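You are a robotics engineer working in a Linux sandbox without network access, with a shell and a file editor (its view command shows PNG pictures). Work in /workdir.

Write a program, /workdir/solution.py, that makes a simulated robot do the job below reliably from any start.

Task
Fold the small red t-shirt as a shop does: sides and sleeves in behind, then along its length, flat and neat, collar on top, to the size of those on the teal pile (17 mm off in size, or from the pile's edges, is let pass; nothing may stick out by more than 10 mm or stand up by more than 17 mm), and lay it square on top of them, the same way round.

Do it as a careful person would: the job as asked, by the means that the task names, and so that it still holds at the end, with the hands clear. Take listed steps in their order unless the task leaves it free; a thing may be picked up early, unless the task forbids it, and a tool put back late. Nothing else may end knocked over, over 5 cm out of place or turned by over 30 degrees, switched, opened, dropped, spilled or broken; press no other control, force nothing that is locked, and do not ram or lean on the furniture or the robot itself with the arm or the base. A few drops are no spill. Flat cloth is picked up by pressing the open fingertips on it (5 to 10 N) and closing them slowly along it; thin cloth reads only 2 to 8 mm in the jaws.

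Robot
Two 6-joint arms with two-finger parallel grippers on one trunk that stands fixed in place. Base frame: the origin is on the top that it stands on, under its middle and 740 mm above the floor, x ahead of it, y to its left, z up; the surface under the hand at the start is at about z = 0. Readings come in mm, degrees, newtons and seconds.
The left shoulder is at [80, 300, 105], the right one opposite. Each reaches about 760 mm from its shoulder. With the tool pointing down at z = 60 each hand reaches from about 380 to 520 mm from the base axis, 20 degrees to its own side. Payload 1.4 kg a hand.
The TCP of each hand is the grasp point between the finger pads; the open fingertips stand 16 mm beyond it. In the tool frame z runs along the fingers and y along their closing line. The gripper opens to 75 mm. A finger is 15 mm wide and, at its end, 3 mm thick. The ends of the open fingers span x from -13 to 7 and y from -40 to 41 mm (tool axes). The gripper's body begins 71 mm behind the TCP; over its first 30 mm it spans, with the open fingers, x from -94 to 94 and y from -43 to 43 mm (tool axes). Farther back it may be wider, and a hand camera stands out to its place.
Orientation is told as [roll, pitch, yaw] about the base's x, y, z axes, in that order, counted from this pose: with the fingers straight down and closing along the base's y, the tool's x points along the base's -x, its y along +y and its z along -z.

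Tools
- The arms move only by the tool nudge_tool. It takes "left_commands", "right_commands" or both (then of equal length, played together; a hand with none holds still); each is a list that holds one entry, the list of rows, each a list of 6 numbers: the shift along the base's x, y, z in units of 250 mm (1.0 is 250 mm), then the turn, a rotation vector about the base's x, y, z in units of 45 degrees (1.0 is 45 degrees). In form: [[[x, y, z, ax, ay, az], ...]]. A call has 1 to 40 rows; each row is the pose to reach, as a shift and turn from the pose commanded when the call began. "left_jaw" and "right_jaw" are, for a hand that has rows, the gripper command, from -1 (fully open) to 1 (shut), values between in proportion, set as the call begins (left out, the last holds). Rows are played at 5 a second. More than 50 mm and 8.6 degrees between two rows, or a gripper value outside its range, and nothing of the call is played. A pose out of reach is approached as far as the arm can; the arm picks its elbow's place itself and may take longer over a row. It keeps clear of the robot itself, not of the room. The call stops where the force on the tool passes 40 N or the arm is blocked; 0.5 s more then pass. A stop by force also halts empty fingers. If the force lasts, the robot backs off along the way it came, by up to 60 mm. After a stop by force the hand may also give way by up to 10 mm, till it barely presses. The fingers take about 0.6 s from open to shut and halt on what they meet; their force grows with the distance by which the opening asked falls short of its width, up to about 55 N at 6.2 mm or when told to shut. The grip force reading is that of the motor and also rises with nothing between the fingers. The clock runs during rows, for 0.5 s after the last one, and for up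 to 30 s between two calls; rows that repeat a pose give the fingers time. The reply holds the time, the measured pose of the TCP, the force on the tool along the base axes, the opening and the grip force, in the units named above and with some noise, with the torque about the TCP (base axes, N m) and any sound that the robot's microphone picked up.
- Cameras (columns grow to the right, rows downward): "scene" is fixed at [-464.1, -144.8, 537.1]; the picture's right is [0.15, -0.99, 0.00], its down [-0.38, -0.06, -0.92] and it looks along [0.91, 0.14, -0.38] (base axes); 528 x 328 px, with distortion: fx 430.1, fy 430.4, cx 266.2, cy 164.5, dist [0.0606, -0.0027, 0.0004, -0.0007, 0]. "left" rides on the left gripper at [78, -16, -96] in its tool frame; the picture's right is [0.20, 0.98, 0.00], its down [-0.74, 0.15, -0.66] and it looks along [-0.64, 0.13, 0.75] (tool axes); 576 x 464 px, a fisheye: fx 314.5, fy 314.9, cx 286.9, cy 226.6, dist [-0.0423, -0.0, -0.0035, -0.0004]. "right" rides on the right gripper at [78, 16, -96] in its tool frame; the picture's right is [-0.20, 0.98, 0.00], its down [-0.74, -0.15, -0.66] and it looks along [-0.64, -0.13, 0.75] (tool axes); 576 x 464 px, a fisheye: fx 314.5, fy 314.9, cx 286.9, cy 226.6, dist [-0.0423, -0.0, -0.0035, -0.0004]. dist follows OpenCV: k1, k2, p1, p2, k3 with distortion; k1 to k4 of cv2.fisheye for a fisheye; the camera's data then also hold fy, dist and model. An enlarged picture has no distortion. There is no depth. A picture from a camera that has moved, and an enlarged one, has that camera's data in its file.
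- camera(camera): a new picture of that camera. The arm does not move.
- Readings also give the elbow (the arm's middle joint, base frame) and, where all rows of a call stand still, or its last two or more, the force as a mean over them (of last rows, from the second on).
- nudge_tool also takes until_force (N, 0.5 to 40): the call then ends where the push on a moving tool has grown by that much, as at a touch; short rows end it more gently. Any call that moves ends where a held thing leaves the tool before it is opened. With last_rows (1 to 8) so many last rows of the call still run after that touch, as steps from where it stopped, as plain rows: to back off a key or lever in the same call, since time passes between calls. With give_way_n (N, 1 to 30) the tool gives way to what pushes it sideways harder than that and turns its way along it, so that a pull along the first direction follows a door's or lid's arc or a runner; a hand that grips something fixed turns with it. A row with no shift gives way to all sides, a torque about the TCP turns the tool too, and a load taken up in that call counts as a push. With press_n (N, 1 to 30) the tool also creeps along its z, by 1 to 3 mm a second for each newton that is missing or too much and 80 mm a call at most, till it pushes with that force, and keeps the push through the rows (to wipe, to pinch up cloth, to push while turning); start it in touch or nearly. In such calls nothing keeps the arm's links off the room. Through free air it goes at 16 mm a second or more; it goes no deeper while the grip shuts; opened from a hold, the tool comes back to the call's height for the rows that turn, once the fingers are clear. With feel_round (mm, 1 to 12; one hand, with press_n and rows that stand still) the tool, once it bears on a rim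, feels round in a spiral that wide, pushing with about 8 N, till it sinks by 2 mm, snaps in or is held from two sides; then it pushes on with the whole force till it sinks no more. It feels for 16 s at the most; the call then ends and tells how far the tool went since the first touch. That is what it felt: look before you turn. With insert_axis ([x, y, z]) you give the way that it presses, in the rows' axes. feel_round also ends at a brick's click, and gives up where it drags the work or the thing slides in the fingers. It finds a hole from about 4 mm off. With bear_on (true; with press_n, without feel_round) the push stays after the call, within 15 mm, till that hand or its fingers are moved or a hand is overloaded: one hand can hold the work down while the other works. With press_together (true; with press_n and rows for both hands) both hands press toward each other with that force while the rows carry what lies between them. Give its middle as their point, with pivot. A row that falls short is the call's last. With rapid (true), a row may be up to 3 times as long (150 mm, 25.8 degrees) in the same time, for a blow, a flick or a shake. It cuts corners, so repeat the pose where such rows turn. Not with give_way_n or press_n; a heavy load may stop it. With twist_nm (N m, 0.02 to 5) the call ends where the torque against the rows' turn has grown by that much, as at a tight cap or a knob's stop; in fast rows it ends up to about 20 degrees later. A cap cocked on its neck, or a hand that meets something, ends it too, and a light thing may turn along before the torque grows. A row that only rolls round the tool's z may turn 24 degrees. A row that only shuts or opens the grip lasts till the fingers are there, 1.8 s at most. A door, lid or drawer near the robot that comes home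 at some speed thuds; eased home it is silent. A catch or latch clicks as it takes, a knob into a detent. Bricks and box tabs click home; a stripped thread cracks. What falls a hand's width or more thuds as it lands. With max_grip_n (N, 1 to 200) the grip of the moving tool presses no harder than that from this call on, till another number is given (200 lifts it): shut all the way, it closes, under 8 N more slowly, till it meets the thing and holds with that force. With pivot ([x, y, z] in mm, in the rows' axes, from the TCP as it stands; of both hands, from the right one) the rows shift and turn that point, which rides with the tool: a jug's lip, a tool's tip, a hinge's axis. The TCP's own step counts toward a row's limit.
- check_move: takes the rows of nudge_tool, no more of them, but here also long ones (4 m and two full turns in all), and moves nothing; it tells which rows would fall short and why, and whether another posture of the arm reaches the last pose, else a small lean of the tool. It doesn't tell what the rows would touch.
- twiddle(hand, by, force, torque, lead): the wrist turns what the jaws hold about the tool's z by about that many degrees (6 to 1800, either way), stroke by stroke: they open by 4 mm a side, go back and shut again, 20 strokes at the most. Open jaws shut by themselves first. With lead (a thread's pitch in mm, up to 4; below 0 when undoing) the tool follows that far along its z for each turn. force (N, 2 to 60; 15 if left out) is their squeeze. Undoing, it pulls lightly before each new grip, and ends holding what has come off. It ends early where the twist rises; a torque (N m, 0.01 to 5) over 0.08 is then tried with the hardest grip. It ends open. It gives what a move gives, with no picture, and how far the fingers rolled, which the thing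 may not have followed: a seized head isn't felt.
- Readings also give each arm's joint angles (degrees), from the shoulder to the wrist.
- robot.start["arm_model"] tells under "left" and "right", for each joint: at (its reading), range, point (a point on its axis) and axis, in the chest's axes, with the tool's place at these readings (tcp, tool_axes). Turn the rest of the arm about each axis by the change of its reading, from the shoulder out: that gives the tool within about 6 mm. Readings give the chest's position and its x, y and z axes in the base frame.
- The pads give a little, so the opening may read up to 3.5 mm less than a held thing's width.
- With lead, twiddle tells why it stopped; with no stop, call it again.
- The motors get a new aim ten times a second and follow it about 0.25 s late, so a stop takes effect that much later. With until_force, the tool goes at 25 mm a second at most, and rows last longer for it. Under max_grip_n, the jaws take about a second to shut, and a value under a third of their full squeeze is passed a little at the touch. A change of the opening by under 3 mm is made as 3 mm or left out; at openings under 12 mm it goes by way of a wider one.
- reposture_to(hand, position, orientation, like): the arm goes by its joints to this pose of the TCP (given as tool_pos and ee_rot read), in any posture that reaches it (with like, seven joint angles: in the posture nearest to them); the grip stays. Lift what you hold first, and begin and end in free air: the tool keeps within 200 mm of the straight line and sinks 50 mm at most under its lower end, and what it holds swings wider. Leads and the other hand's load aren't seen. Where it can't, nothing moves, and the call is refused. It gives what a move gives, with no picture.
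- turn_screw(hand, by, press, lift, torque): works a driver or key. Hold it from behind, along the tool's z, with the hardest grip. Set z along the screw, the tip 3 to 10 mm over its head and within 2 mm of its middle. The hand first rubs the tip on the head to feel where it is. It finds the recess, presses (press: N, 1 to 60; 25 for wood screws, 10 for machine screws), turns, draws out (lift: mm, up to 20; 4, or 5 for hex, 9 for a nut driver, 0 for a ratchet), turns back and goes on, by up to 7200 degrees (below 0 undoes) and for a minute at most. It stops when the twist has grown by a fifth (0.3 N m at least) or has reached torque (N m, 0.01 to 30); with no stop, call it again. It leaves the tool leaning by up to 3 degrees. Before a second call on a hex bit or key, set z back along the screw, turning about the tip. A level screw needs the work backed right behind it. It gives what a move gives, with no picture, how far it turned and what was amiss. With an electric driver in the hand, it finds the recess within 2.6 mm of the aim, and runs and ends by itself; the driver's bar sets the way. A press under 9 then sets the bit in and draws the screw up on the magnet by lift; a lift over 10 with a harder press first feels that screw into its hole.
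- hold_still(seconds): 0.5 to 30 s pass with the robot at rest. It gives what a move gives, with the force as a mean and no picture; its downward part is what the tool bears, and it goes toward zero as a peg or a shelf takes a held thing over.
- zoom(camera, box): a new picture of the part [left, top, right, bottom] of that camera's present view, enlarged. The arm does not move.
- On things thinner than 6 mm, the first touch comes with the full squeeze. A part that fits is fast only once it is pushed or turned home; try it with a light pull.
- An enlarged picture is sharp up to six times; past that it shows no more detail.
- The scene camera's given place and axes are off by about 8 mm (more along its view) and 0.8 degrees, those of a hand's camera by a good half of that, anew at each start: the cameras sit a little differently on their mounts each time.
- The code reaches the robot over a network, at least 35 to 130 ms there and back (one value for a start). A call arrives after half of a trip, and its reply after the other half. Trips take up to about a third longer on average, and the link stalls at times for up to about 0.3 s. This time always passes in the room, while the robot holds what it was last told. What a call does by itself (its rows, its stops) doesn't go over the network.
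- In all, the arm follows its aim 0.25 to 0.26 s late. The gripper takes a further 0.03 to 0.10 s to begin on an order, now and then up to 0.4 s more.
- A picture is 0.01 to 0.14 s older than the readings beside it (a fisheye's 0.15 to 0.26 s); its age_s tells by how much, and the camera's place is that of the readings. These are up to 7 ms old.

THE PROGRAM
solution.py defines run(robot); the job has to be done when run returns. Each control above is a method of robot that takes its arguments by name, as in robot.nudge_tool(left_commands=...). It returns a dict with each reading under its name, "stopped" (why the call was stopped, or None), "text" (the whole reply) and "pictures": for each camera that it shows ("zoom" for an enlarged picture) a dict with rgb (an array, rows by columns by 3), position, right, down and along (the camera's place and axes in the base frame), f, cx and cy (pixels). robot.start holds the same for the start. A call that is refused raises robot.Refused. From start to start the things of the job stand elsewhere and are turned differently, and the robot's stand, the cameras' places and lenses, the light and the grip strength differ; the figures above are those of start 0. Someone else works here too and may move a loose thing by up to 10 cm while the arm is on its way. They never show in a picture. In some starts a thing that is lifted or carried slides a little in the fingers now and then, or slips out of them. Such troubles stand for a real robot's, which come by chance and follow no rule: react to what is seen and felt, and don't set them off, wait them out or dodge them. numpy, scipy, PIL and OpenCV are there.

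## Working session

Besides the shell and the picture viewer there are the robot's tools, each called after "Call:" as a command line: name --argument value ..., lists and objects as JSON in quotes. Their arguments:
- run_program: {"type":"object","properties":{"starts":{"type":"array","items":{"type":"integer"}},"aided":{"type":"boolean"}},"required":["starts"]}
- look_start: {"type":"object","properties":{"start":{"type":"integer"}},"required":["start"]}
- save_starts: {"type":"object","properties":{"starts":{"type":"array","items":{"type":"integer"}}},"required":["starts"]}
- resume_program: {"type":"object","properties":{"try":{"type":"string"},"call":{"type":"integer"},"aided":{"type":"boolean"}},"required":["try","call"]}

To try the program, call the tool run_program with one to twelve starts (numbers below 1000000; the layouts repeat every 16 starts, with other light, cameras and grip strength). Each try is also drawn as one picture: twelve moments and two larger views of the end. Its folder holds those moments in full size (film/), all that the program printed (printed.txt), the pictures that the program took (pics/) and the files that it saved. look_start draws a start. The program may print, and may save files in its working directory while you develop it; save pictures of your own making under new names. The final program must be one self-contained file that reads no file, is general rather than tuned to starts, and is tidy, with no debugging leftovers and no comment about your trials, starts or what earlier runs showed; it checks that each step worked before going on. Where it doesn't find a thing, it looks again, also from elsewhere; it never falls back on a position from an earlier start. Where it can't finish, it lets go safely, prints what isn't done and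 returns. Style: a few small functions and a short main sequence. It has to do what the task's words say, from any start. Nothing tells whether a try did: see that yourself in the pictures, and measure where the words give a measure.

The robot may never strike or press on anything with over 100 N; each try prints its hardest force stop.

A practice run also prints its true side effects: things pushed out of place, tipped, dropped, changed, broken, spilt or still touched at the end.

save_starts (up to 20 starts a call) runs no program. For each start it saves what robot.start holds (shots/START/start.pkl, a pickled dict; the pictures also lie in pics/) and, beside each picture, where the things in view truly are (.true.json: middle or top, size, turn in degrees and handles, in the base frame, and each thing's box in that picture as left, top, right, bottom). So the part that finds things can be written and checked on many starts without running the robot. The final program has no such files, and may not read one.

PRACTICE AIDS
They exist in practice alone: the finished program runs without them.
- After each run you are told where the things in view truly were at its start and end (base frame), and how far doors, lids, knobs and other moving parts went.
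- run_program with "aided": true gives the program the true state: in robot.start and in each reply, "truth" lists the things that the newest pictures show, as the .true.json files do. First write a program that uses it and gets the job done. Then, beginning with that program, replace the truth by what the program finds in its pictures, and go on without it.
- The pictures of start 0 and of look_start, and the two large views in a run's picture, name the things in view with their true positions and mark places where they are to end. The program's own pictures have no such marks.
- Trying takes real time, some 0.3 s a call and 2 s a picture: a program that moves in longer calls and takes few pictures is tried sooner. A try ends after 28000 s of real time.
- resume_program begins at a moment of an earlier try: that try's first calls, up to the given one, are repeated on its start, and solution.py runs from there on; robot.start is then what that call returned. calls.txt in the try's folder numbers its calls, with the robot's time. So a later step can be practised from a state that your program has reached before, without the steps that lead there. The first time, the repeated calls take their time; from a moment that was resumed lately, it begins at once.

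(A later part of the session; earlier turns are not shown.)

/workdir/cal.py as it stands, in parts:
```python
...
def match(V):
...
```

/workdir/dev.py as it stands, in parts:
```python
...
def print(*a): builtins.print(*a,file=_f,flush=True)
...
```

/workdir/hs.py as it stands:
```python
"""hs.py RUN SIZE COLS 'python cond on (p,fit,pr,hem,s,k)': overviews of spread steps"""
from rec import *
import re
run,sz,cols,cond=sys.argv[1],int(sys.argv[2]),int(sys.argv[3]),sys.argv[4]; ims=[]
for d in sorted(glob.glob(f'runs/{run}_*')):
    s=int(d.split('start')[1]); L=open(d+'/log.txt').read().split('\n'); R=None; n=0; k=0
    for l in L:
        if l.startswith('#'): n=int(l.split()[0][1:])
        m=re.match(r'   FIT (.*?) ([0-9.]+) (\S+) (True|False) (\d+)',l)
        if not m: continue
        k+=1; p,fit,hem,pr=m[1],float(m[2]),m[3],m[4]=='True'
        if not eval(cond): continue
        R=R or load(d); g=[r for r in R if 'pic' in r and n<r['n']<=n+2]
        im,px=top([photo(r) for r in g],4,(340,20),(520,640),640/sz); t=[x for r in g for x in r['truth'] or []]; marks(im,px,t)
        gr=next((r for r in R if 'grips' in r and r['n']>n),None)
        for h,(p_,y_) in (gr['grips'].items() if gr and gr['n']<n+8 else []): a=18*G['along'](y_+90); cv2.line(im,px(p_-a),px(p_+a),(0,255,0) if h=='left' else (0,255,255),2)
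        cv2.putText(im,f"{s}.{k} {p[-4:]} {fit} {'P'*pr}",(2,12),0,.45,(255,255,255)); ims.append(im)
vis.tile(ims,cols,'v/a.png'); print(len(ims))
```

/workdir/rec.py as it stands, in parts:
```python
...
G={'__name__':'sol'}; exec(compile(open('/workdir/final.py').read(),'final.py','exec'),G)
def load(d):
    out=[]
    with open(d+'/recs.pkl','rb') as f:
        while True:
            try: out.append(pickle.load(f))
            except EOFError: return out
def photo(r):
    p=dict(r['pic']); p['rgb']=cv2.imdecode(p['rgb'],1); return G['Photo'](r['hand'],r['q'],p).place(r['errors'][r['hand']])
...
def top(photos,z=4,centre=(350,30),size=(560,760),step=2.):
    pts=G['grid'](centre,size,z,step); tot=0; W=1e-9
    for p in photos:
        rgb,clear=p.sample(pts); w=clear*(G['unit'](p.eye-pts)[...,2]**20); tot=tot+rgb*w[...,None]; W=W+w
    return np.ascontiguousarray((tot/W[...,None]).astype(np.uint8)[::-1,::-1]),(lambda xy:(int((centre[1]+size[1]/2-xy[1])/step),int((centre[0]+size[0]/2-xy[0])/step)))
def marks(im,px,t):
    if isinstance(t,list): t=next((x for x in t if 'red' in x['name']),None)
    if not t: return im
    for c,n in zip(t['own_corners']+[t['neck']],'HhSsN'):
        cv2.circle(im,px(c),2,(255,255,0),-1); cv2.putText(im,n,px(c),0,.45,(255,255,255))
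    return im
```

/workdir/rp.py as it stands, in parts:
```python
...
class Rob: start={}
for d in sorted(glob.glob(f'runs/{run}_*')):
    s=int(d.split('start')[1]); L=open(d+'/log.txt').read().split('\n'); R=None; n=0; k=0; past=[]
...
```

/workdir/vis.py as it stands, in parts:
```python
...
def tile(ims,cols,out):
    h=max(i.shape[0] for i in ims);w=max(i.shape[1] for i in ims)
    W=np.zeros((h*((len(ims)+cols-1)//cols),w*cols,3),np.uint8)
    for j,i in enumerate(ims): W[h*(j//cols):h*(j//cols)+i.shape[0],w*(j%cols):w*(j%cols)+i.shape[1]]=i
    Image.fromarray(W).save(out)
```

Call:
run_program --starts '[124,125,126,127,128,129,130,131,56,57,58,59]' --aided true

```text
start 124: the program ran to its end; ended at 441 s after 227 calls; force stops 0; side effects: fiesta tee is still touched; picture: runs/038_start124/film.png
truly, at the start (base frame, mm): small red t-shirt middle [346.0, -98.0, 43.0], its own corners (two of the hem, then the upper outer ends) [[362.0, -66.0, 8.0], [359.0, -126.0, 7.0], [382.0, -186.0, 7.0], [299.0, -53.0, 7.0]], the middle of its top edge [344.0, -131.0, 59.0], 16% lying open; shallow washing basket middle [350.0, -107.0, 28.0], turned 97.0 degrees; folded teal t-shirt middle [245.0, 495.0, 31.0], turned 63.0 degrees; folded teal t-shirt middle [252.0, 497.0, 10.0], turned 60.0 degrees
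truly, at the end (base frame, mm): small red t-shirt middle [244.0, 37.0, 20.0], its own corners (two of the hem, then the upper outer ends) [[406.0, 211.0, 14.0], [450.0, -91.0, 15.0], [146.0, -165.0, 71.0], [174.0, 220.0, 17.0]], the middle of its top edge [243.0, 33.0, 6.0], 61% lying open; shallow washing basket middle [216.0, -334.0, 28.0], turned 89.0 degrees; folded teal t-shirt middle [245.0, 495.0, 31.0], turned 63.0 degrees; folded teal t-shirt middle [252.0, 497.0, 10.0], turned 60.0 degrees
EXC TimeoutError()

start 125: the program ran to its end; ended at 537 s after 275 calls; force stops 0; side effects: fiesta tee is still touched; picture: runs/038_start125/film.png
truly, at the start (base frame, mm): small red t-shirt middle [347.0, -228.0, 43.0], its own corners (two of the hem, then the upper outer ends) [[378.0, -211.0, 8.0], [343.0, -259.0, 7.0], [329.0, -322.0, 7.0], [333.0, -165.0, 7.0]], the middle of its top edge [328.0, -256.0, 59.0], 17% lying open; shallow washing basket middle [346.0, -239.0, 28.0], turned 63.0 degrees; folded teal t-shirt middle [342.0, 481.0, 31.0], turned 84.0 degrees; folded teal t-shirt middle [344.0, 495.0, 10.0], turned 82.0 degrees
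truly, at the end (base frame, mm): small red t-shirt middle [329.0, -14.0, 6.0], its own corners (two of the hem, then the upper outer ends) [[176.0, -140.0, 14.0], [165.0, 148.0, 10.0], [452.0, 183.0, 9.0], [442.0, -174.0, 14.0]], the middle of its top edge [523.0, -31.0, 2.0], 82% lying open; shallow washing basket middle [208.0, -339.0, 28.0], turned 88.0 degrees; folded teal t-shirt middle [342.0, 481.0, 31.0], turned 84.0 degrees
EXC TimeoutError()

start 126: the program ran to its end; ended at 512 s after 250 calls; force stops 0; side effects: fiesta tee is still touched; picture: runs/038_start126/film.png
truly, at the start (base frame, mm): small red t-shirt middle [306.0, -117.0, 43.0], its own corners (two of the hem, then the upper outer ends) [[322.0, -85.0, 8.0], [320.0, -144.0, 7.0], [344.0, -204.0, 7.0], [258.0, -73.0, 7.0]], the middle of its top edge [305.0, -150.0, 59.0], 17% lying open; shallow washing basket middle [311.0, -126.0, 28.0], turned 98.0 degrees; folded teal t-shirt middle [344.0, 495.0, 31.0], turned 65.0 degrees; folded teal t-shirt middle [351.0, 497.0, 10.0], turned 62.0 degrees
truly, at the end (base frame, mm): small red t-shirt middle [592.0, 35.0, 291.0], its own corners (two of the hem, then the upper outer ends) [[627.0, 86.0, 177.0], [611.0, 217.0, 349.0], [596.0, 167.0, 139.0], [588.0, -199.0, 384.0]], the middle of its top edge [578.0, -70.0, 181.0], 19% lying open
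EXC TimeoutError()

start 127: the program ran to its end; ended at 497 s after 249 calls; force stops 0; side effects: fiesta tee is still touched; picture: runs/038_start127/film.png
truly, at the start (base frame, mm): small red t-shirt middle [385.0, -186.0, 43.0], its own corners (two of the hem, then the upper outer ends) [[389.0, -151.0, 8.0], [407.0, -208.0, 7.0], [450.0, -255.0, 7.0], [325.0, -161.0, 7.0]], the middle of its top edge [395.0, -218.0, 59.0], 17% lying open; shallow washing basket middle [393.0, -193.0, 28.0], turned 118.0 degrees; folded teal t-shirt middle [363.0, 583.0, 31.0], turned 78.0 degrees; folded teal t-shirt middle [366.0, 594.0, 10.0], turned 75.0 degrees
truly, at the end (base frame, mm): small red t-shirt middle [575.0, 30.0, 304.0], its own corners (two of the hem, then the upper outer ends) [[571.0, -177.0, 395.0], [483.0, -54.0, 170.0], [600.0, 115.0, 419.0], [623.0, 14.0, 129.0]], the middle of its top edge [601.0, 183.0, 323.0], 22% lying open
EXC TimeoutError()

start 128: the program ran to its end; ended at 490 s after 250 calls; force stops 0; side effects: fiesta tee is still touched; picture: runs/038_start128/film.png
truly, at the start (base frame, mm): small red t-shirt middle [280.0, -151.0, 43.0], its own corners (two of the hem, then the upper outer ends) [[295.0, -118.0, 8.0], [293.0, -178.0, 7.0], [319.0, -238.0, 7.0], [232.0, -107.0, 7.0]], the middle of its top edge [279.0, -184.0, 59.0], 17% lying open; shallow washing basket middle [285.0, -160.0, 28.0], turned 98.0 degrees; folded teal t-shirt middle [255.0, 566.0, 31.0], turned 121.0 degrees; folded teal t-shirt middle [253.0, 577.0, 10.0], turned 118.0 degrees
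truly, at the end (base frame, mm): small red t-shirt middle [560.0, 39.0, 359.0], its own corners (two of the hem, then the upper outer ends) [[532.0, -62.0, 198.0], [577.0, 157.0, 223.0], [611.0, 167.0, 435.0], [560.0, -220.0, 419.0]], the middle of its top edge [604.0, 55.0, 430.0], 22% lying open
EXC TimeoutError()

start 129: the program ran to its end; ended at 518 s after 265 calls; force stops 0; side effects: tee pile was pushed out of place; fiesta tee is still touched; picture: runs/038_start129/film.png
truly, at the start (base frame, mm): small red t-shirt middle [274.0, -257.0, 43.0], its own corners (two of the hem, then the upper outer ends) [[289.0, -225.0, 8.0], [288.0, -284.0, 7.0], [314.0, -344.0, 7.0], [226.0, -214.0, 7.0]], the middle of its top edge [274.0, -291.0, 59.0], 16% lying open; folded teal t-shirt middle [290.0, 379.0, 31.0], turned 61.0 degrees; shallow washing basket middle [279.0, -267.0, 28.0], turned 99.0 degrees; folded teal t-shirt middle [297.0, 381.0, 10.0], turned 59.0 degrees
truly, at the end (base frame, mm): small red t-shirt middle [210.0, 48.0, 12.0], its own corners (two of the hem, then the upper outer ends) [[278.0, 85.0, 6.0], [219.0, 147.0, 9.0], [341.0, 143.0, 6.0], [191.0, -188.0, 10.0]], the middle of its top edge [336.0, -41.0, 2.0], 44% lying open; folded teal t-shirt middle [319.0, 467.0, 10.0], turned 77.0 degrees; folded teal t-shirt middle [317.0, 460.0, 31.0], turned 80.0 degrees; shallow washing basket middle [251.0, -327.0, 28.0], turned 92.0 degrees
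EXC TimeoutError()

start 130: the program ran to its end; ended at 480 s after 246 calls; force stops 0; side effects: fiesta tee is still touched; picture: runs/038_start130/film.png
truly, at the start (base frame, mm): small red t-shirt middle [303.0, -112.0, 43.0], its own corners (two of the hem, then the upper outer ends) [[319.0, -81.0, 8.0], [315.0, -140.0, 7.0], [339.0, -201.0, 7.0], [256.0, -67.0, 7.0]], the middle of its top edge [301.0, -146.0, 59.0], 16% lying open; shallow washing basket middle [307.0, -122.0, 28.0], turned 96.0 degrees; folded teal t-shirt middle [254.0, 532.0, 31.0], turned 107.0 degrees; folded teal t-shirt middle [252.0, 536.0, 10.0], turned 104.0 degrees
truly, at the end (base frame, mm): small red t-shirt middle [553.0, 44.0, 310.0], its own corners (two of the hem, then the upper outer ends) [[568.0, 129.0, 234.0], [610.0, 135.0, 395.0], [536.0, 130.0, 154.0], [552.0, -181.0, 376.0]], the middle of its top edge [536.0, -44.0, 172.0], 17% lying open
EXC TimeoutError()

start 131: the program ran to its end; ended at 495 s after 247 calls; force stops 0; side effects: fiesta tee is still touched; picture: runs/038_start131/film.png
truly, at the start (base frame, mm): small red t-shirt middle [306.0, -200.0, 43.0], its own corners (two of the hem, then the upper outer ends) [[335.0, -179.0, 8.0], [305.0, -231.0, 7.0], [299.0, -295.0, 7.0], [285.0, -138.0, 7.0]], the middle of its top edge [290.0, -229.0, 59.0], 17% lying open; shallow washing basket middle [306.0, -211.0, 28.0], turned 70.0 degrees; folded teal t-shirt middle [376.0, 454.0, 31.0], turned 78.0 degrees; folded teal t-shirt middle [379.0, 466.0, 10.0], turned 76.0 degrees
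truly, at the end (base frame, mm): small red t-shirt middle [207.0, 51.0, 13.0], its own corners (two of the hem, then the upper outer ends) [[325.0, -93.0, 2.0], [191.0, -147.0, 2.0], [261.0, 163.0, 7.0], [231.0, 35.0, 1.0]], the middle of its top edge [173.0, 180.0, 23.0], 38% lying open; shallow washing basket middle [226.0, -331.0, 28.0], turned 91.0 degrees; folded teal t-shirt middle [376.0, 454.0, 31.0], turned 78.0 degrees; folded teal t-shirt middle [379.0, 466.0, 10.0], turned 76.0 degrees
EXC TimeoutError()

start 56: the program ran to its end; ended at 215 s after 127 calls; force stops 0; side effects: none; picture: runs/038_start56/film.png
truly, at the start (base frame, mm): small red t-shirt middle [308.0, -176.0, 43.0], its own corners (two of the hem, then the upper outer ends) [[308.0, -140.0, 8.0], [333.0, -194.0, 7.0], [382.0, -236.0, 7.0], [246.0, -158.0, 7.0]], the middle of its top edge [323.0, -206.0, 59.0], 17% lying open; shallow washing basket middle [317.0, -182.0, 28.0], turned 125.0 degrees; folded teal t-shirt middle [214.0, 612.0, 31.0], turned 108.0 degrees; folded teal t-shirt middle [212.0, 617.0, 10.0], turned 105.0 degrees
truly, at the end (base frame, mm): small red t-shirt middle [157.0, 31.0, 14.0], its own corners (two of the hem, then the upper outer ends) [[118.0, -188.0, 2.0], [205.0, -74.0, 2.0], [48.0, 98.0, 9.0], [288.0, 103.0, 1.0]], the middle of its top edge [84.0, 159.0, 2.0], 35% lying open; shallow washing basket middle [209.0, -342.0, 28.0], turned 88.0 degrees
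EXC Failed('find_basket sees nothing')

start 57: the program ran to its end; ended at 535 s after 287 calls; force stops 0; side effects: fiesta tee is still touched; picture: runs/038_start57/film.png
truly, at the start (base frame, mm): small red t-shirt middle [389.0, -157.0, 43.0], its own corners (two of the hem, then the upper outer ends) [[412.0, -130.0, 8.0], [395.0, -187.0, 7.0], [404.0, -251.0, 7.0], [354.0, -102.0, 7.0]], the middle of its top edge [380.0, -189.0, 59.0], 17% lying open; shallow washing basket middle [391.0, -168.0, 28.0], turned 83.0 degrees; folded teal t-shirt middle [293.0, 492.0, 31.0], turned 64.0 degrees; folded teal t-shirt middle [300.0, 494.0, 10.0], turned 61.0 degrees
truly, at the end (base frame, mm): small red t-shirt middle [569.0, -8.0, 272.0], its own corners (two of the hem, then the upper outer ends) [[565.0, -167.0, 78.0], [561.0, 134.0, 58.0], [546.0, 164.0, 411.0], [558.0, -199.0, 404.0]], the middle of its top edge [613.0, -6.0, 307.0], 17% lying open
EXC TimeoutError()

start 58: the program ran to its end; ended at 523 s after 275 calls; force stops 0; side effects: fiesta tee is still touched; picture: runs/038_start58/film.png
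truly, at the start (base frame, mm): small red t-shirt middle [350.0, -124.0, 43.0], its own corners (two of the hem, then the upper outer ends) [[372.0, -95.0, 8.0], [359.0, -153.0, 7.0], [373.0, -216.0, 7.0], [311.0, -72.0, 7.0]], the middle of its top edge [344.0, -156.0, 59.0], 17% lying open; shallow washing basket middle [354.0, -134.0, 28.0], turned 88.0 degrees; folded teal t-shirt middle [366.0, 503.0, 31.0], turned 85.0 degrees; folded teal t-shirt middle [368.0, 516.0, 10.0], turned 83.0 degrees
truly, at the end (base frame, mm): small red t-shirt middle [423.0, -31.0, 22.0], its own corners (two of the hem, then the upper outer ends) [[511.0, -184.0, 2.0], [474.0, -59.0, 2.0], [435.0, 128.0, 155.0], [407.0, -134.0, 1.0]], the middle of its top edge [448.0, 66.0, 1.0], 34% lying open; folded teal t-shirt middle [366.0, 503.0, 31.0], turned 85.0 degrees; folded teal t-shirt middle [368.0, 516.0, 10.0], turned 83.0 degrees
EXC TimeoutError()

start 59: the program ran to its end; ended at 500 s after 271 calls; force stops 0; side effects: fiesta tee is still touched; picture: runs/038_start59/film.png
truly, at the start (base frame, mm): small red t-shirt middle [389.0, -114.0, 43.0], its own corners (two of the hem, then the upper outer ends) [[421.0, -99.0, 8.0], [383.0, -144.0, 7.0], [365.0, -206.0, 7.0], [379.0, -49.0, 7.0]], the middle of its top edge [368.0, -140.0, 59.0], 16% lying open; shallow washing basket middle [387.0, -124.0, 28.0], turned 59.0 degrees; folded teal t-shirt middle [282.0, 559.0, 31.0], turned 96.0 degrees; folded teal t-shirt middle [280.0, 564.0, 10.0], turned 94.0 degrees
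truly, at the end (base frame, mm): small red t-shirt middle [585.0, 3.0, 248.0], its own corners (two of the hem, then the upper outer ends) [[555.0, -123.0, 421.0], [581.0, 123.0, 420.0], [613.0, 154.0, 110.0], [638.0, -98.0, 146.0]], the middle of its top edge [578.0, -26.0, 60.0], 16% lying open
EXC TimeoutError()
```

```bash
cd /workdir; cat > sq.py <<'EOF'
import glob,re,sys
for d in sorted(glob.glob(f'runs/{sys.argv[1]}_*')):
    out=[]
    for l in open(d+'/log.txt'):
        m=re.match(r'   FIT (.*?) ([0-9.]+) (\S+) (True|False) \d+ body (\S+)',l)
        if m: out.append({'drawn out':'D','by tips':'T','by hem':'H'}.get(m[1],m[1])+(f"({m[5]})" if float(m[5]) else '')+('@'+m[3].split(',')[2] if m[3]!='None' and not float(m[5]) else '')+('P' if m[4]=='True' else ''))
        elif 'HEMKIND' in l: out.append('k'+l.split()[1])
        elif 'lay_by_hem/pinch/pinch n=1' in l: out.append('/'.join(re.findall(r' w([0-9.]+)',l)))
        elif 'FLAT' in l: out.append('**')
        elif 'MISSED' in l: out.append('miss')
        elif 'FAILED' in l or 'EXC' in l: out.append('['+l.strip()[:45]+']')
    print(d.split('start')[1],' '.join(out))
EOF
python3 sq.py 038; python3 hs.py 038 200 10 "True"
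```

```text
124 D T T T D TP [EXC TimeoutError() ['run:1352', 'run:1290', ']
125 D T T@-163P k2 3.8/3.2 H(0.6) k0 3.0/3.2 H(0.74) T@176P k1 28.1/28.4 5.4/2.4 H(0.87) k2 3.5/5.1 [EXC TimeoutError() ['run:1352', 'run:1290', ']
126 D T T TP D T TP [EXC TimeoutError() ['run:1352', 'run:1290', ']
127 D T T@-165 k1 28.1/27.7 2.3/2.3 H@-2 D T T@103 [EXC TimeoutError() ['run:1352', 'run:1290', ']
128 D [FAILED stopped in row 1 (left hand): the held] D T TP T D T [EXC TimeoutError() ['run:1352', 'run:1290', ']
129 D T T@-166 k0 2.3/1.3 [FAILED the cloth slipped from the right hand] D T T@5P T [EXC TimeoutError() ['run:1352', 'run:1290', ']
130 D T T TP D T T@8P [EXC TimeoutError() ['run:1352', 'run:1290', ']
131 D T@-123 T@-170P k2 2.2/3.3 H@2 D T T [EXC TimeoutError() ['run:1352', 'run:1290', ']
56 D [EXC Failed('find_basket sees nothing') ['run:]
57 D T T@-175P k0 1.9/3.1 H(0.66) k1 28.1/28.1 3.1/4.1 H(0.8) T@177P k2 2.4/4.8 H(0.75) k0 2.6/2.9 H(0.84) [EXC TimeoutError() ['run:1352', 'run:1290', ']
58 D T@-124 TP T D TP T@-164 k1 28.1/27.5 2.3/2.3 H(0.85)P [EXC TimeoutError() ['run:1352', 'run:1290', ']
59 D miss D T T@-149P k2 3.1/2.7 H(0.76) k0 3.1/4.7 H(0.84) T@-174P k1 27.7/28.1 2.0/3.1 H(0.91) k2 3.1/6.2 [EXC TimeoutError() ['run:1352', 'run:1290', ']
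80
```

View /workdir/v/a.png

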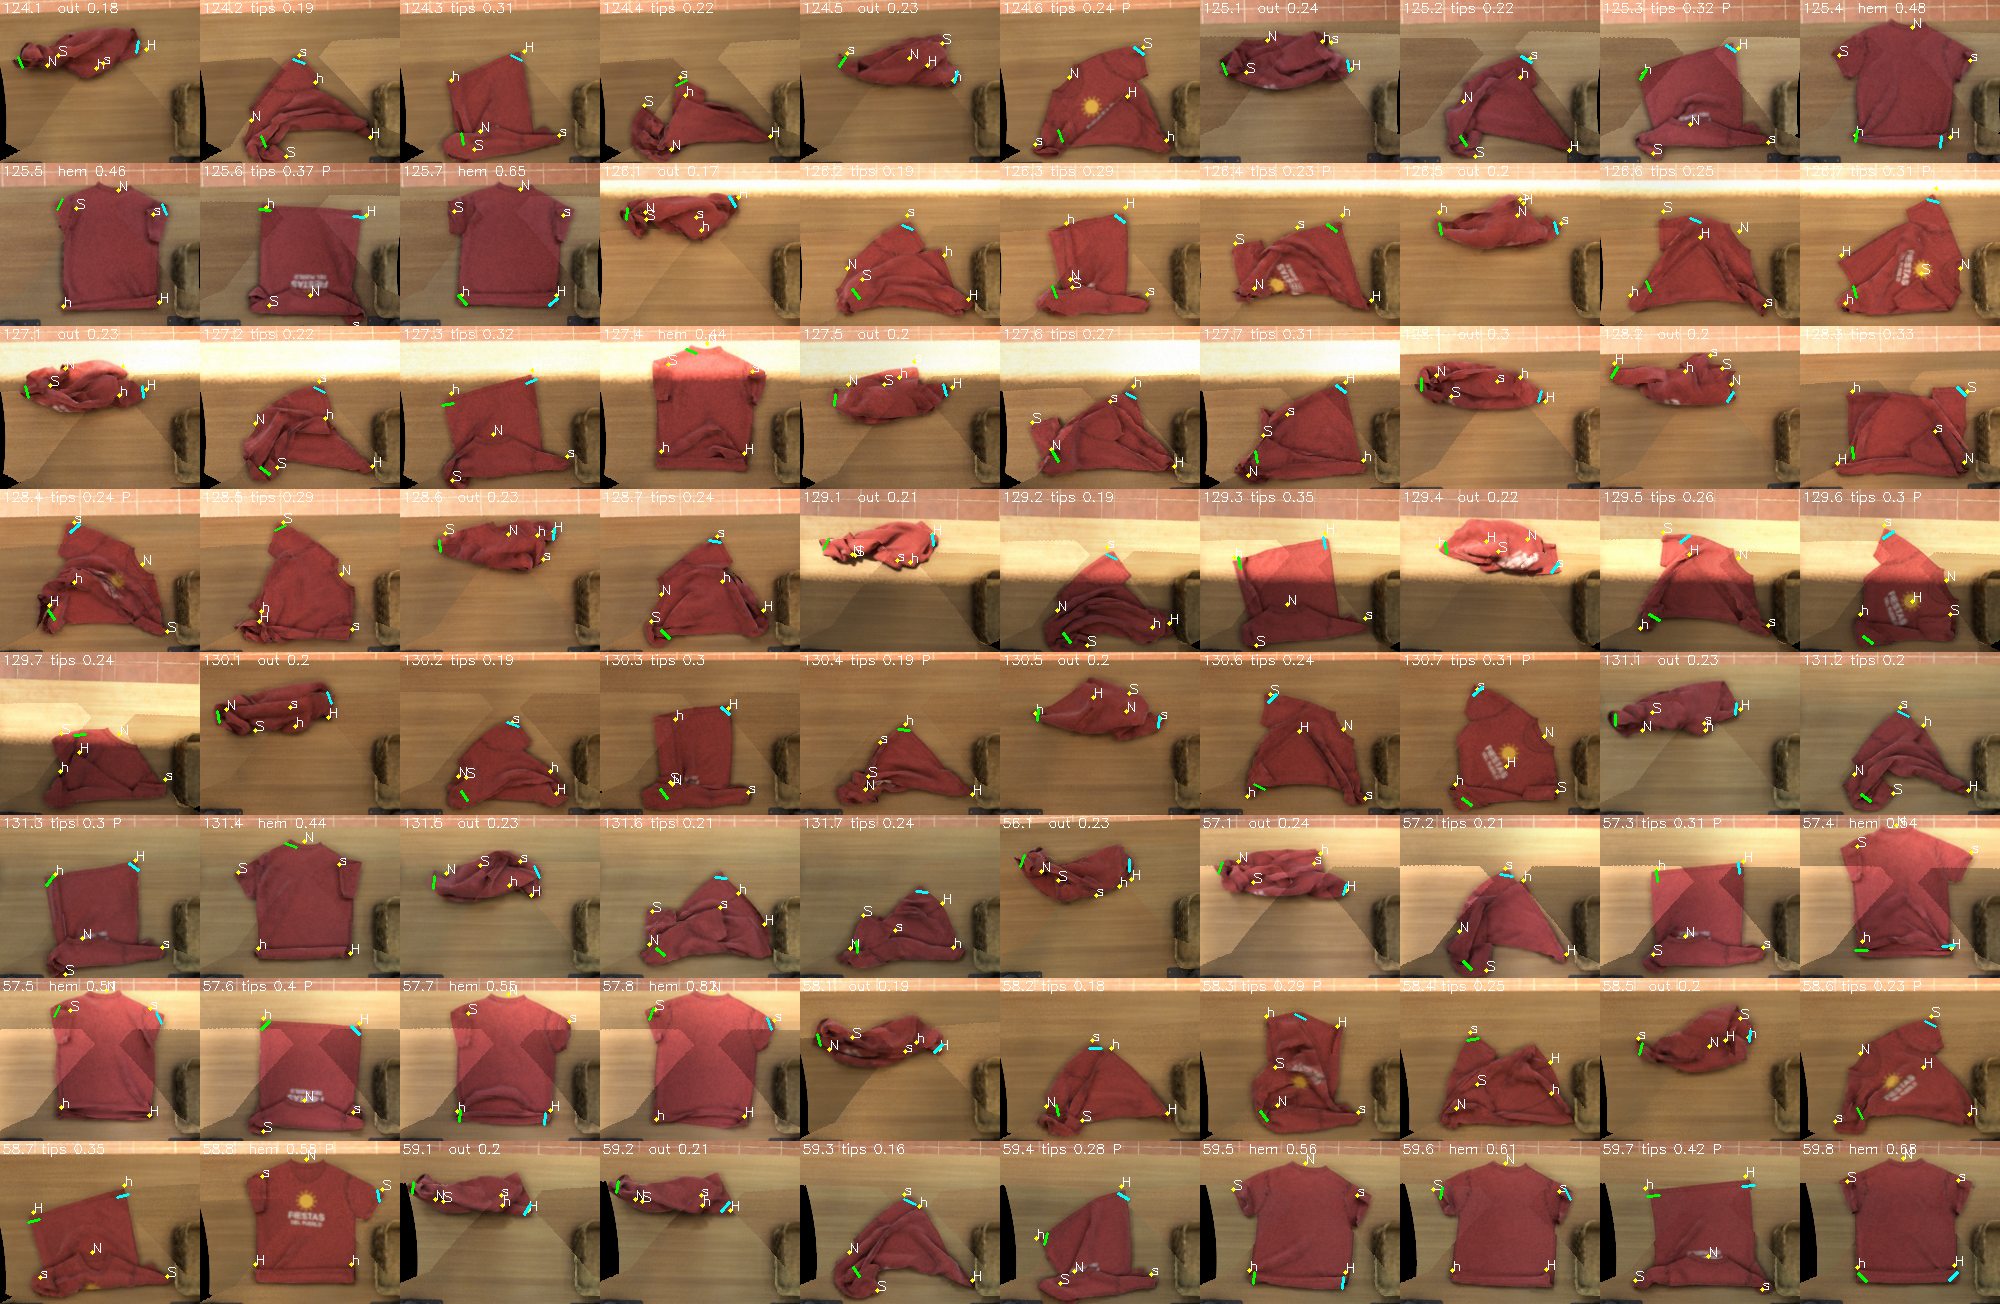

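```bash
cd /workdir && cat > hc.py <<'EOF'
"""hem steps: before overview, close pinched L/R, placed L/R, after overview"""
from rec import *
import re
run=sys.argv[1]; want=sys.argv[2].split(','); ims=[]; S=270
for d in sorted(glob.glob(f'runs/{run}_*')):
    s=int(d.split('start')[1]); L=open(d+'/log.txt').read().split('\n'); R=None; n=0; k=0; fits=[]
    for l in L:
        if l.startswith('#'): n=int(l.split()[0][1:])
        if l.startswith('   FIT'): fits.append(n)
    for k in range(1,len(fits)):
        if f'{s}.{k+1}' not in want: continue
        R=R or load(d); a,b=fits[k-1],fits[k]
        def ov(n,c):
            g=[r for r in R if 'pic' in r and n<r['n']<=n+2]; im,px=top([photo(r) for r in g],4,c,(400,440),440/S); marks(im,px,[x for r in g for x in r['truth'] or []])
            gr=next((r for r in R if 'grips' in r and r['n']>n),None)
            for h,(p_,y_) in (gr['grips'].items() if gr and gr['n']<n+8 and n==a else []): e=14*G['along'](y_+90); cv2.line(im,px(p_-e),px(p_+e),(0,255,0),1)
            cv2.putText(im,f"{s}.{k+1}",(2,12),0,.45,(255,255,255)); return im
        i0=ov(a,(330,0)); cl=[r for r in R if 'close' in r and a<r['n']<b][-4:]
        ims+=[i0]+[cv2.resize(cv2.imdecode(r['close'],1)[120:460,100:470],i0.shape[1::-1]) for r in cl]+[ov(b,(290,0))]
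vis.tile(ims,6,'v/a.png')
EOF
python3 hc.py 038 125.4,127.4,131.4,57.4,59.8,58.8
```

```text
(no output)
```

View /workdir/v/a.png

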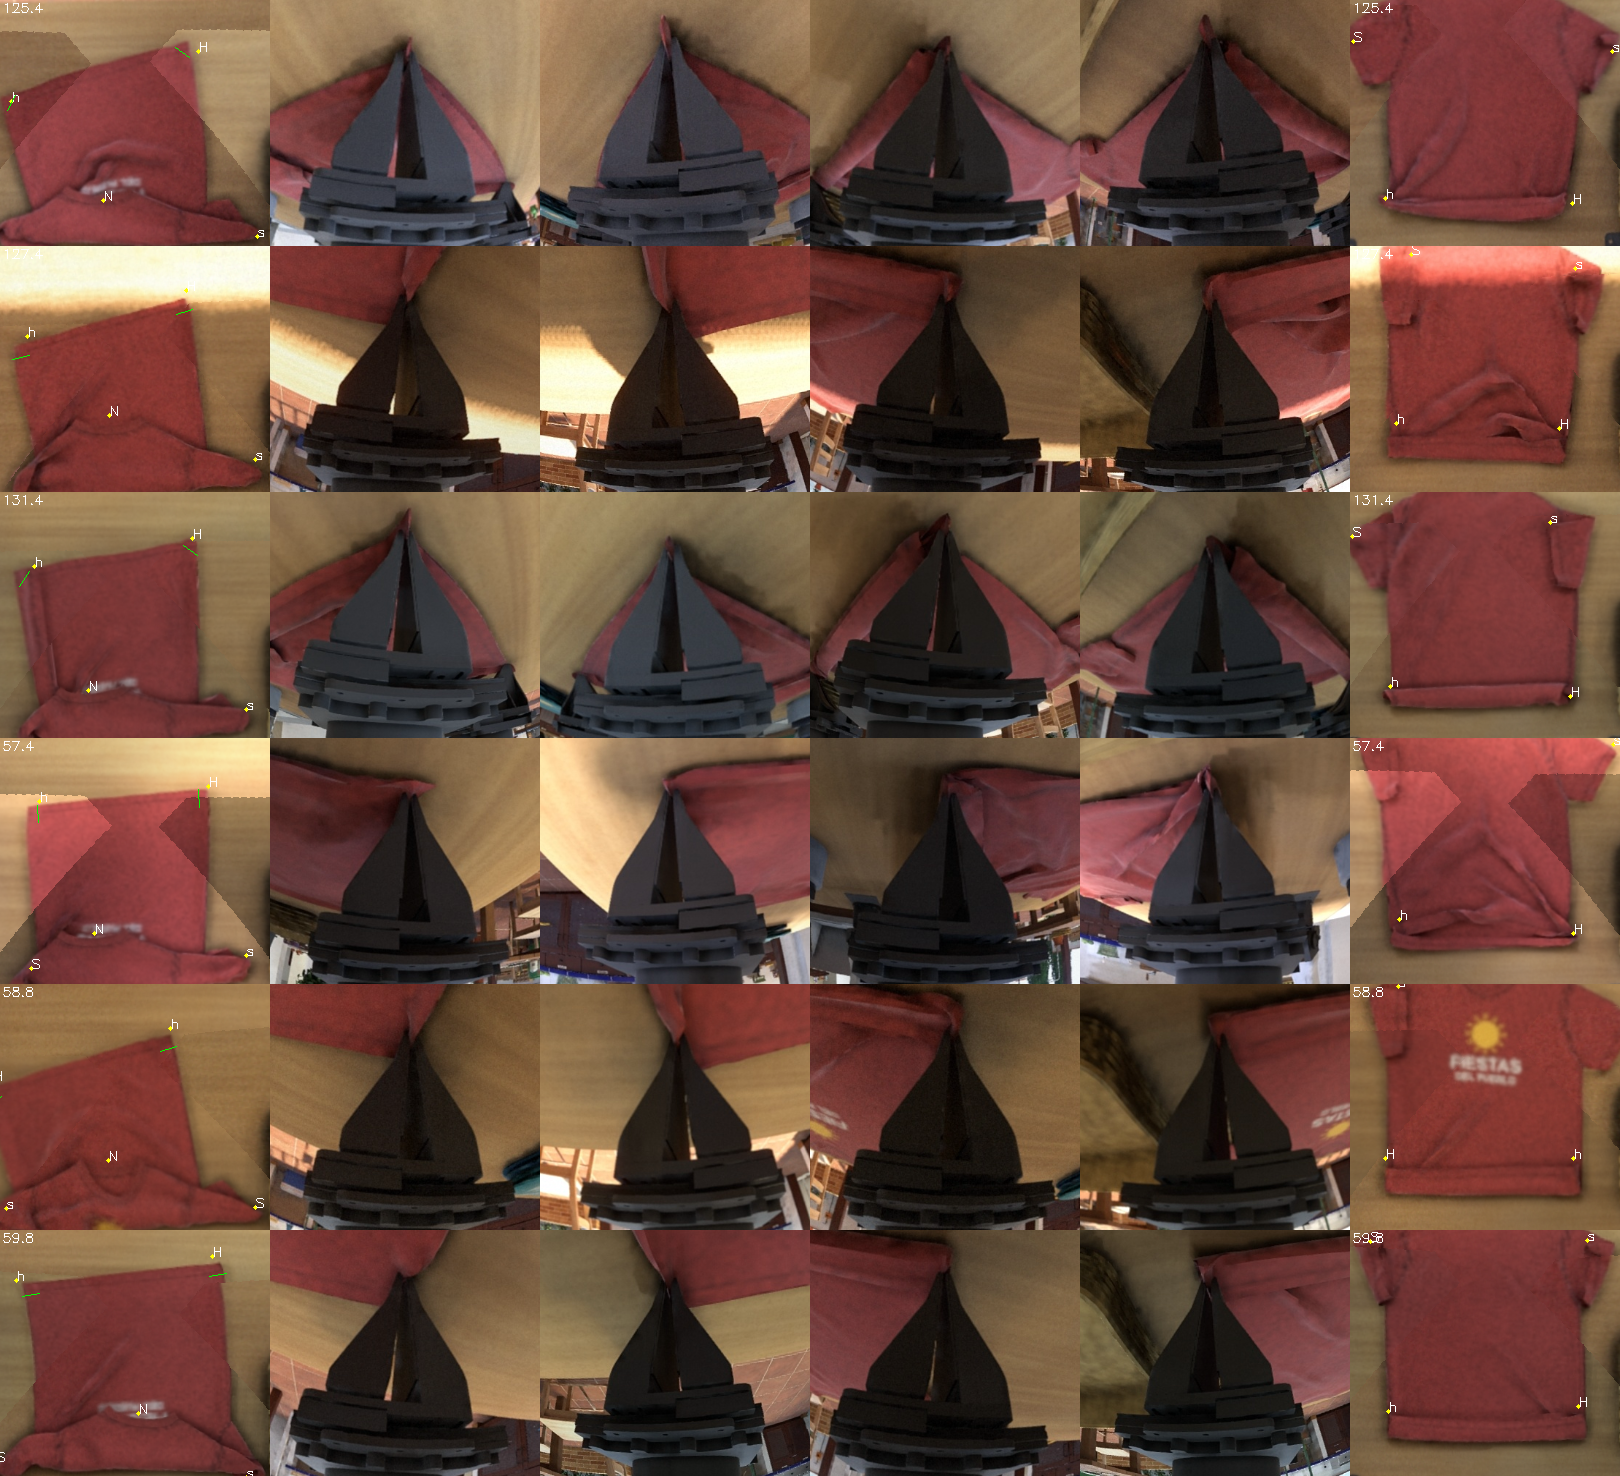

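```bash
cd /workdir && python3 hc.py 037 120.4,120.11,122.5,123.5,115.10,119.4,116.4
```

```text
(no output)
```

View /workdir/v/a.png

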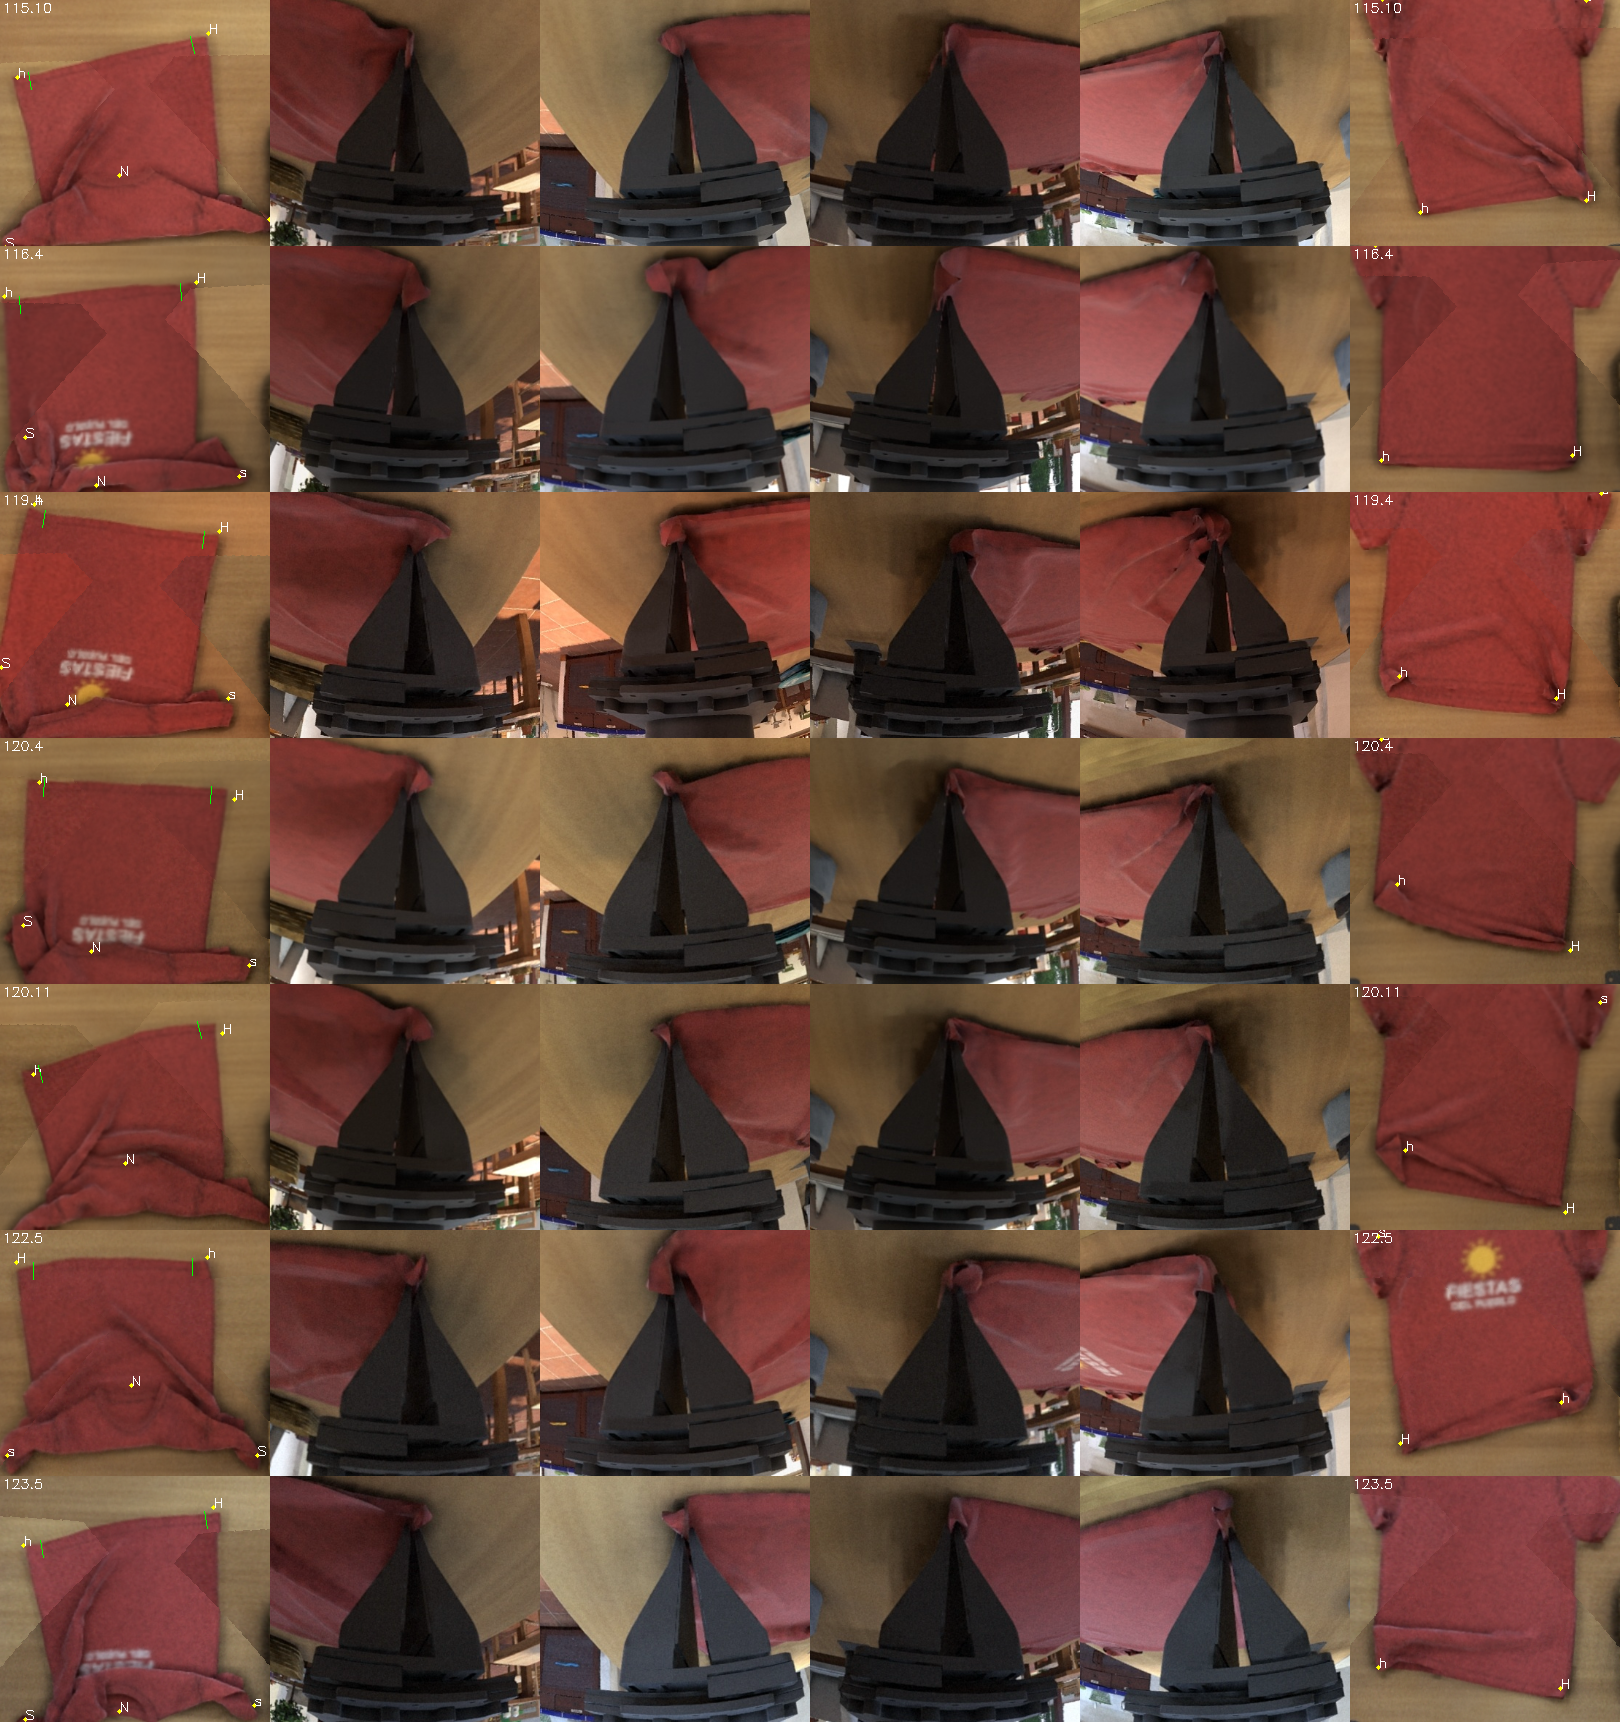

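```bash
cd /workdir && python3 - <<'EOF'
import glob,re
for d in sorted(glob.glob('runs/037_*')):
    s=d.split('start')[1]; L=open(d+'/log.txt').read().split('\n'); k=0
    for i,l in enumerate(L):
        if l.startswith('   FIT'): k+=1
        if 'lay_by_hem/lay_out/let_go/let_go n=1' in l:
            f=lambda l:re.sub(r' F\S+| g\d+| [-\d]+,[-\d]+,[-\d]+(?= F)','',l[l.index('|'):])
            prev=next(x for x in L[i-1::-1] if x.startswith('#')); tb=next(x for x in L[i-1::-1] if x.startswith('   truth')); ta=next(x for x in L[i+3:] if x.startswith('   truth'))
            fit=next((x for x in L[i:] if x.startswith('   FIT')),'').split()[3:4]
            print(s,k+1,f(prev),'open',re.findall(r'[lr] (\S+)',f(l)),'before',*tb.split()[1:3],'after',*ta.split()[1:3],fit)
EOF
```

```text
112 4 | l 152,162,81 w3.1 | r 152,-161,82 w2.0  open ['152,161,81', '151,-161,82'] before 271,-125,23 271,-198,2 after 268,-126,23 271,-196,2 ['0.27']
112 6 | l 167,148,38 w2.7 | r 166,-146,36 w3.1  open ['161,160,36', '162,-158,34'] before 176,159,24 163,-163,28 after 139,144,11 138,-173,8 ['0.75']
112 11 | l 165,150,43 w2.0 | r 168,-157,40 w1.7  open ['159,169,40', '160,-176,36'] before 165,-164,31 177,158,34 after 135,-144,4 154,167,12 ['0.71']
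112 12 | l 168,150,36 w2.4 | r 168,-147,35 w2.0  open ['163,160,35', '163,-156,35'] before 164,-178,21 175,159,27 after 151,-153,6 165,158,13 ['0.68']
112 13 | l 166,146,43 w2.0 | r 165,-148,40 w1.7  open ['163,156,40', '160,-159,37'] before 159,-176,14 173,157,35 after 149,-158,2 157,154,11 ['147,5,0']
112 17 | l 166,147,38 w2.4 | r 164,-150,40 w2.7  open ['161,158,36', '159,-159,38'] before 166,-181,16 174,154,25 after 131,-149,19 155,160,10 ['0.81']
113 5 | l 169,131,44 w2.1 | r 172,-132,39 w2.9  open ['162,147,38', '167,-147,34'] before 196,-152,28 165,157,17 after 167,-150,8 160,165,13 ['0.65']
113 6 | l 165,152,38 w1.9 | r 163,-151,45 w2.1  open ['162,162,37', '160,-161,44'] before 172,-164,28 165,169,21 after 173,-180,2 153,128,11 ['0.67']
113 7 | l 168,148,37 w2.1 | r 164,-151,37 w2.1  open ['165,156,37', '161,-158,37'] before 181,-164,17 173,163,27 after 169,-163,2 154,157,10 ['0.69']
114 3 | l 150,163,75 w1.9 | r 154,-162,77 w2.6  open ['149,163,74', '153,-161,77'] before 471,-182,4 482,133,13 after 471,-182,3 482,133,13 ['0.32']
114 4 | l 163,145,40 w1.9 | r 164,-147,42 w1.1  open ['162,149,40', '161,-152,41'] before 167,-156,27 171,150,17 after 146,-129,20 158,140,18 ['0.67']
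114 5 | l 164,142,39 w2.2 | r 169,-139,38 w1.4  open ['161,149,37', '164,-150,35'] before 163,-135,16 159,148,33 after 162,-127,14 142,140,14 ['0.63']
114 11 | l 169,145,37 w1.8 | r 168,-140,36 w2.2  open ['167,152,37', '164,-148,35'] before 178,155,28 169,-146,14 after 172,149,38 153,-130,17 ['0.62']
115 10 | l 167,150,34 w2.4 | r 167,-152,34 w2.1  open ['163,159,35', '162,-163,32'] before 179,-159,22 169,164,32 after 164,-165,12 144,105,2 ['0.53']
115 11 | l 169,141,38 w2.1 | r 166,-139,39 w2.1  open ['164,153,36', '161,-151,36'] before 160,-151,18 160,149,21 after 158,-157,7 144,133,5 ['0.76']
116 4 | l 164,144,47 w2.5 | r 168,-146,39 w2.1  open ['159,154,44', '165,-156,38'] before 183,-160,32 176,167,39 after 148,-143,22 141,169,14 ['0.81']
117 6 | l 167,142,41 w2.9 | r 169,-142,37 w2.1  open ['163,151,39', '165,-150,36'] before 175,164,35 184,-162,31 after 137,140,12 160,-168,25 ['0.9']
117 18 | l 166,140,37 w2.9 | r 167,-142,38 w2.4  open ['163,150,34', '163,-150,37'] before 172,158,28 182,-158,31 after 149,156,12 141,-154,19 ['0.75']
118 7 | l 168,145,39 w3.0 | r 167,-146,41 w2.2  open ['161,157,36', '161,-156,38'] before 171,-156,18 185,158,29 after 157,-154,27 134,143,17 ['0.7']
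118 8 | l 164,147,42 w2.3 | r 166,-146,41 w1.6  open ['160,157,40', '162,-152,40'] before 165,-147,18 170,171,34 after 152,-147,16 152,160,7 ['0.8']
119 4 | l 168,145,37 w1.7 | r 164,-143,38 w2.5  open ['164,152,35', '161,-149,38'] before 176,-155,30 185,140,32 after 154,-116,19 189,139,16 ['0.66']
119 5 | l 172,135,41 w1.1 | r 169,-137,40 w1.3  open ['165,152,35', '165,-149,37'] before 181,-121,21 202,124,22 after 183,-129,16 190,112,18 ['0.62']
119 6 | l 172,136,42 w1.1 | r 170,-134,42 w1.3  open ['166,150,40', '165,-149,38'] before 184,-121,23 210,111,26 after 179,-98,14 188,131,4 ['0.57']
119 10 | l 169,144,42 w2.1 | r 167,-144,45 w2.3  open ['165,152,40', '163,-151,43'] before 172,-150,38 187,160,34 after 143,-147,10 155,150,19 ['0.86']
120 4 | l 167,152,34 w2.1 | r 169,-151,31 w2.1  open ['162,160,32', '166,-160,28'] before 156,-167,20 172,155,27 after 143,-140,19 251,143,17 ['0.57']
120 5 | l 168,149,39 w2.8 | r 168,-145,36 w2.1  open ['164,157,39', '169,-145,38'] before 155,-162,32 191,137,17 after 137,-173,17 186,104,16 ['0.52']
120 6 | l 166,143,44 w2.8 | r 168,-140,44 w2.1  open ['163,151,42', '168,-141,44'] before 139,-162,36 186,130,20 after 130,-170,14 183,106,16 ['0.66']
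120 11 | l 168,151,31 w2.1 | r 167,-152,36 w2.4  open ['165,158,31', '168,-153,36'] before 154,-180,22 175,154,24 after 117,-131,13 218,130,16 ['0.75']
121 14 | l 165,149,43 w2.3 | r 163,-146,44 w2.1  open ['160,159,40', '159,-156,41'] before 178,-157,19 178,152,27 after 171,-138,16 170,148,13 ['0.53']
121 15 | l 166,138,36 w2.3 | r 165,-142,38 w1.9  open ['161,150,33', '162,-150,37'] before 185,-128,23 172,153,24 after 176,-135,13 157,127,13 ['0.66']
121 16 | l 169,138,42 w2.3 | r 168,-139,40 w1.7  open ['164,150,38', '164,-149,38'] before 180,-113,19 164,148,20 after 173,-108,5 164,163,4 ['0.59']
121 24 | l 169,151,39 w2.1 | r 167,-148,34 w1.9  open ['165,159,37', '163,-156,33'] before 182,-165,5 184,153,34 after 178,-142,19 220,154,23 ['0.62']
121 25 | l 165,145,47 w2.1 | r 165,-146,44 w1.9  open ['160,156,45', '160,-157,40'] before 186,-147,20 181,146,29 after 181,-135,17 168,139,20 ['0.55']
122 5 | l 161,146,41 w3.0 | r 165,-148,41 w1.6  open ['158,154,40', '161,-157,38'] before 180,171,24 183,-152,36 after 142,137,19 209,-125,33 ['0.71']
122 11 | l 164,152,45 w2.4 | r 164,-148,41 w2.4  open ['161,161,44', '159,-159,41'] before 185,168,36 173,-156,34 after 148,165,14 139,-150,10 ['0.8']
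123 5 | l 167,150,39 w2.2 | r 170,-155,34 w2.5  open ['162,159,36', '165,-165,33'] before 184,-172,25 167,165,27 after 144,-123,18 178,173,10 ['0.73']
123 6 | l 168,145,37 w2.2 | r 167,-145,36 w2.2  open ['164,150,36', '164,-151,35'] before 190,-162,27 162,169,27 after 158,-152,2 152,172,11 ['0.93']
```

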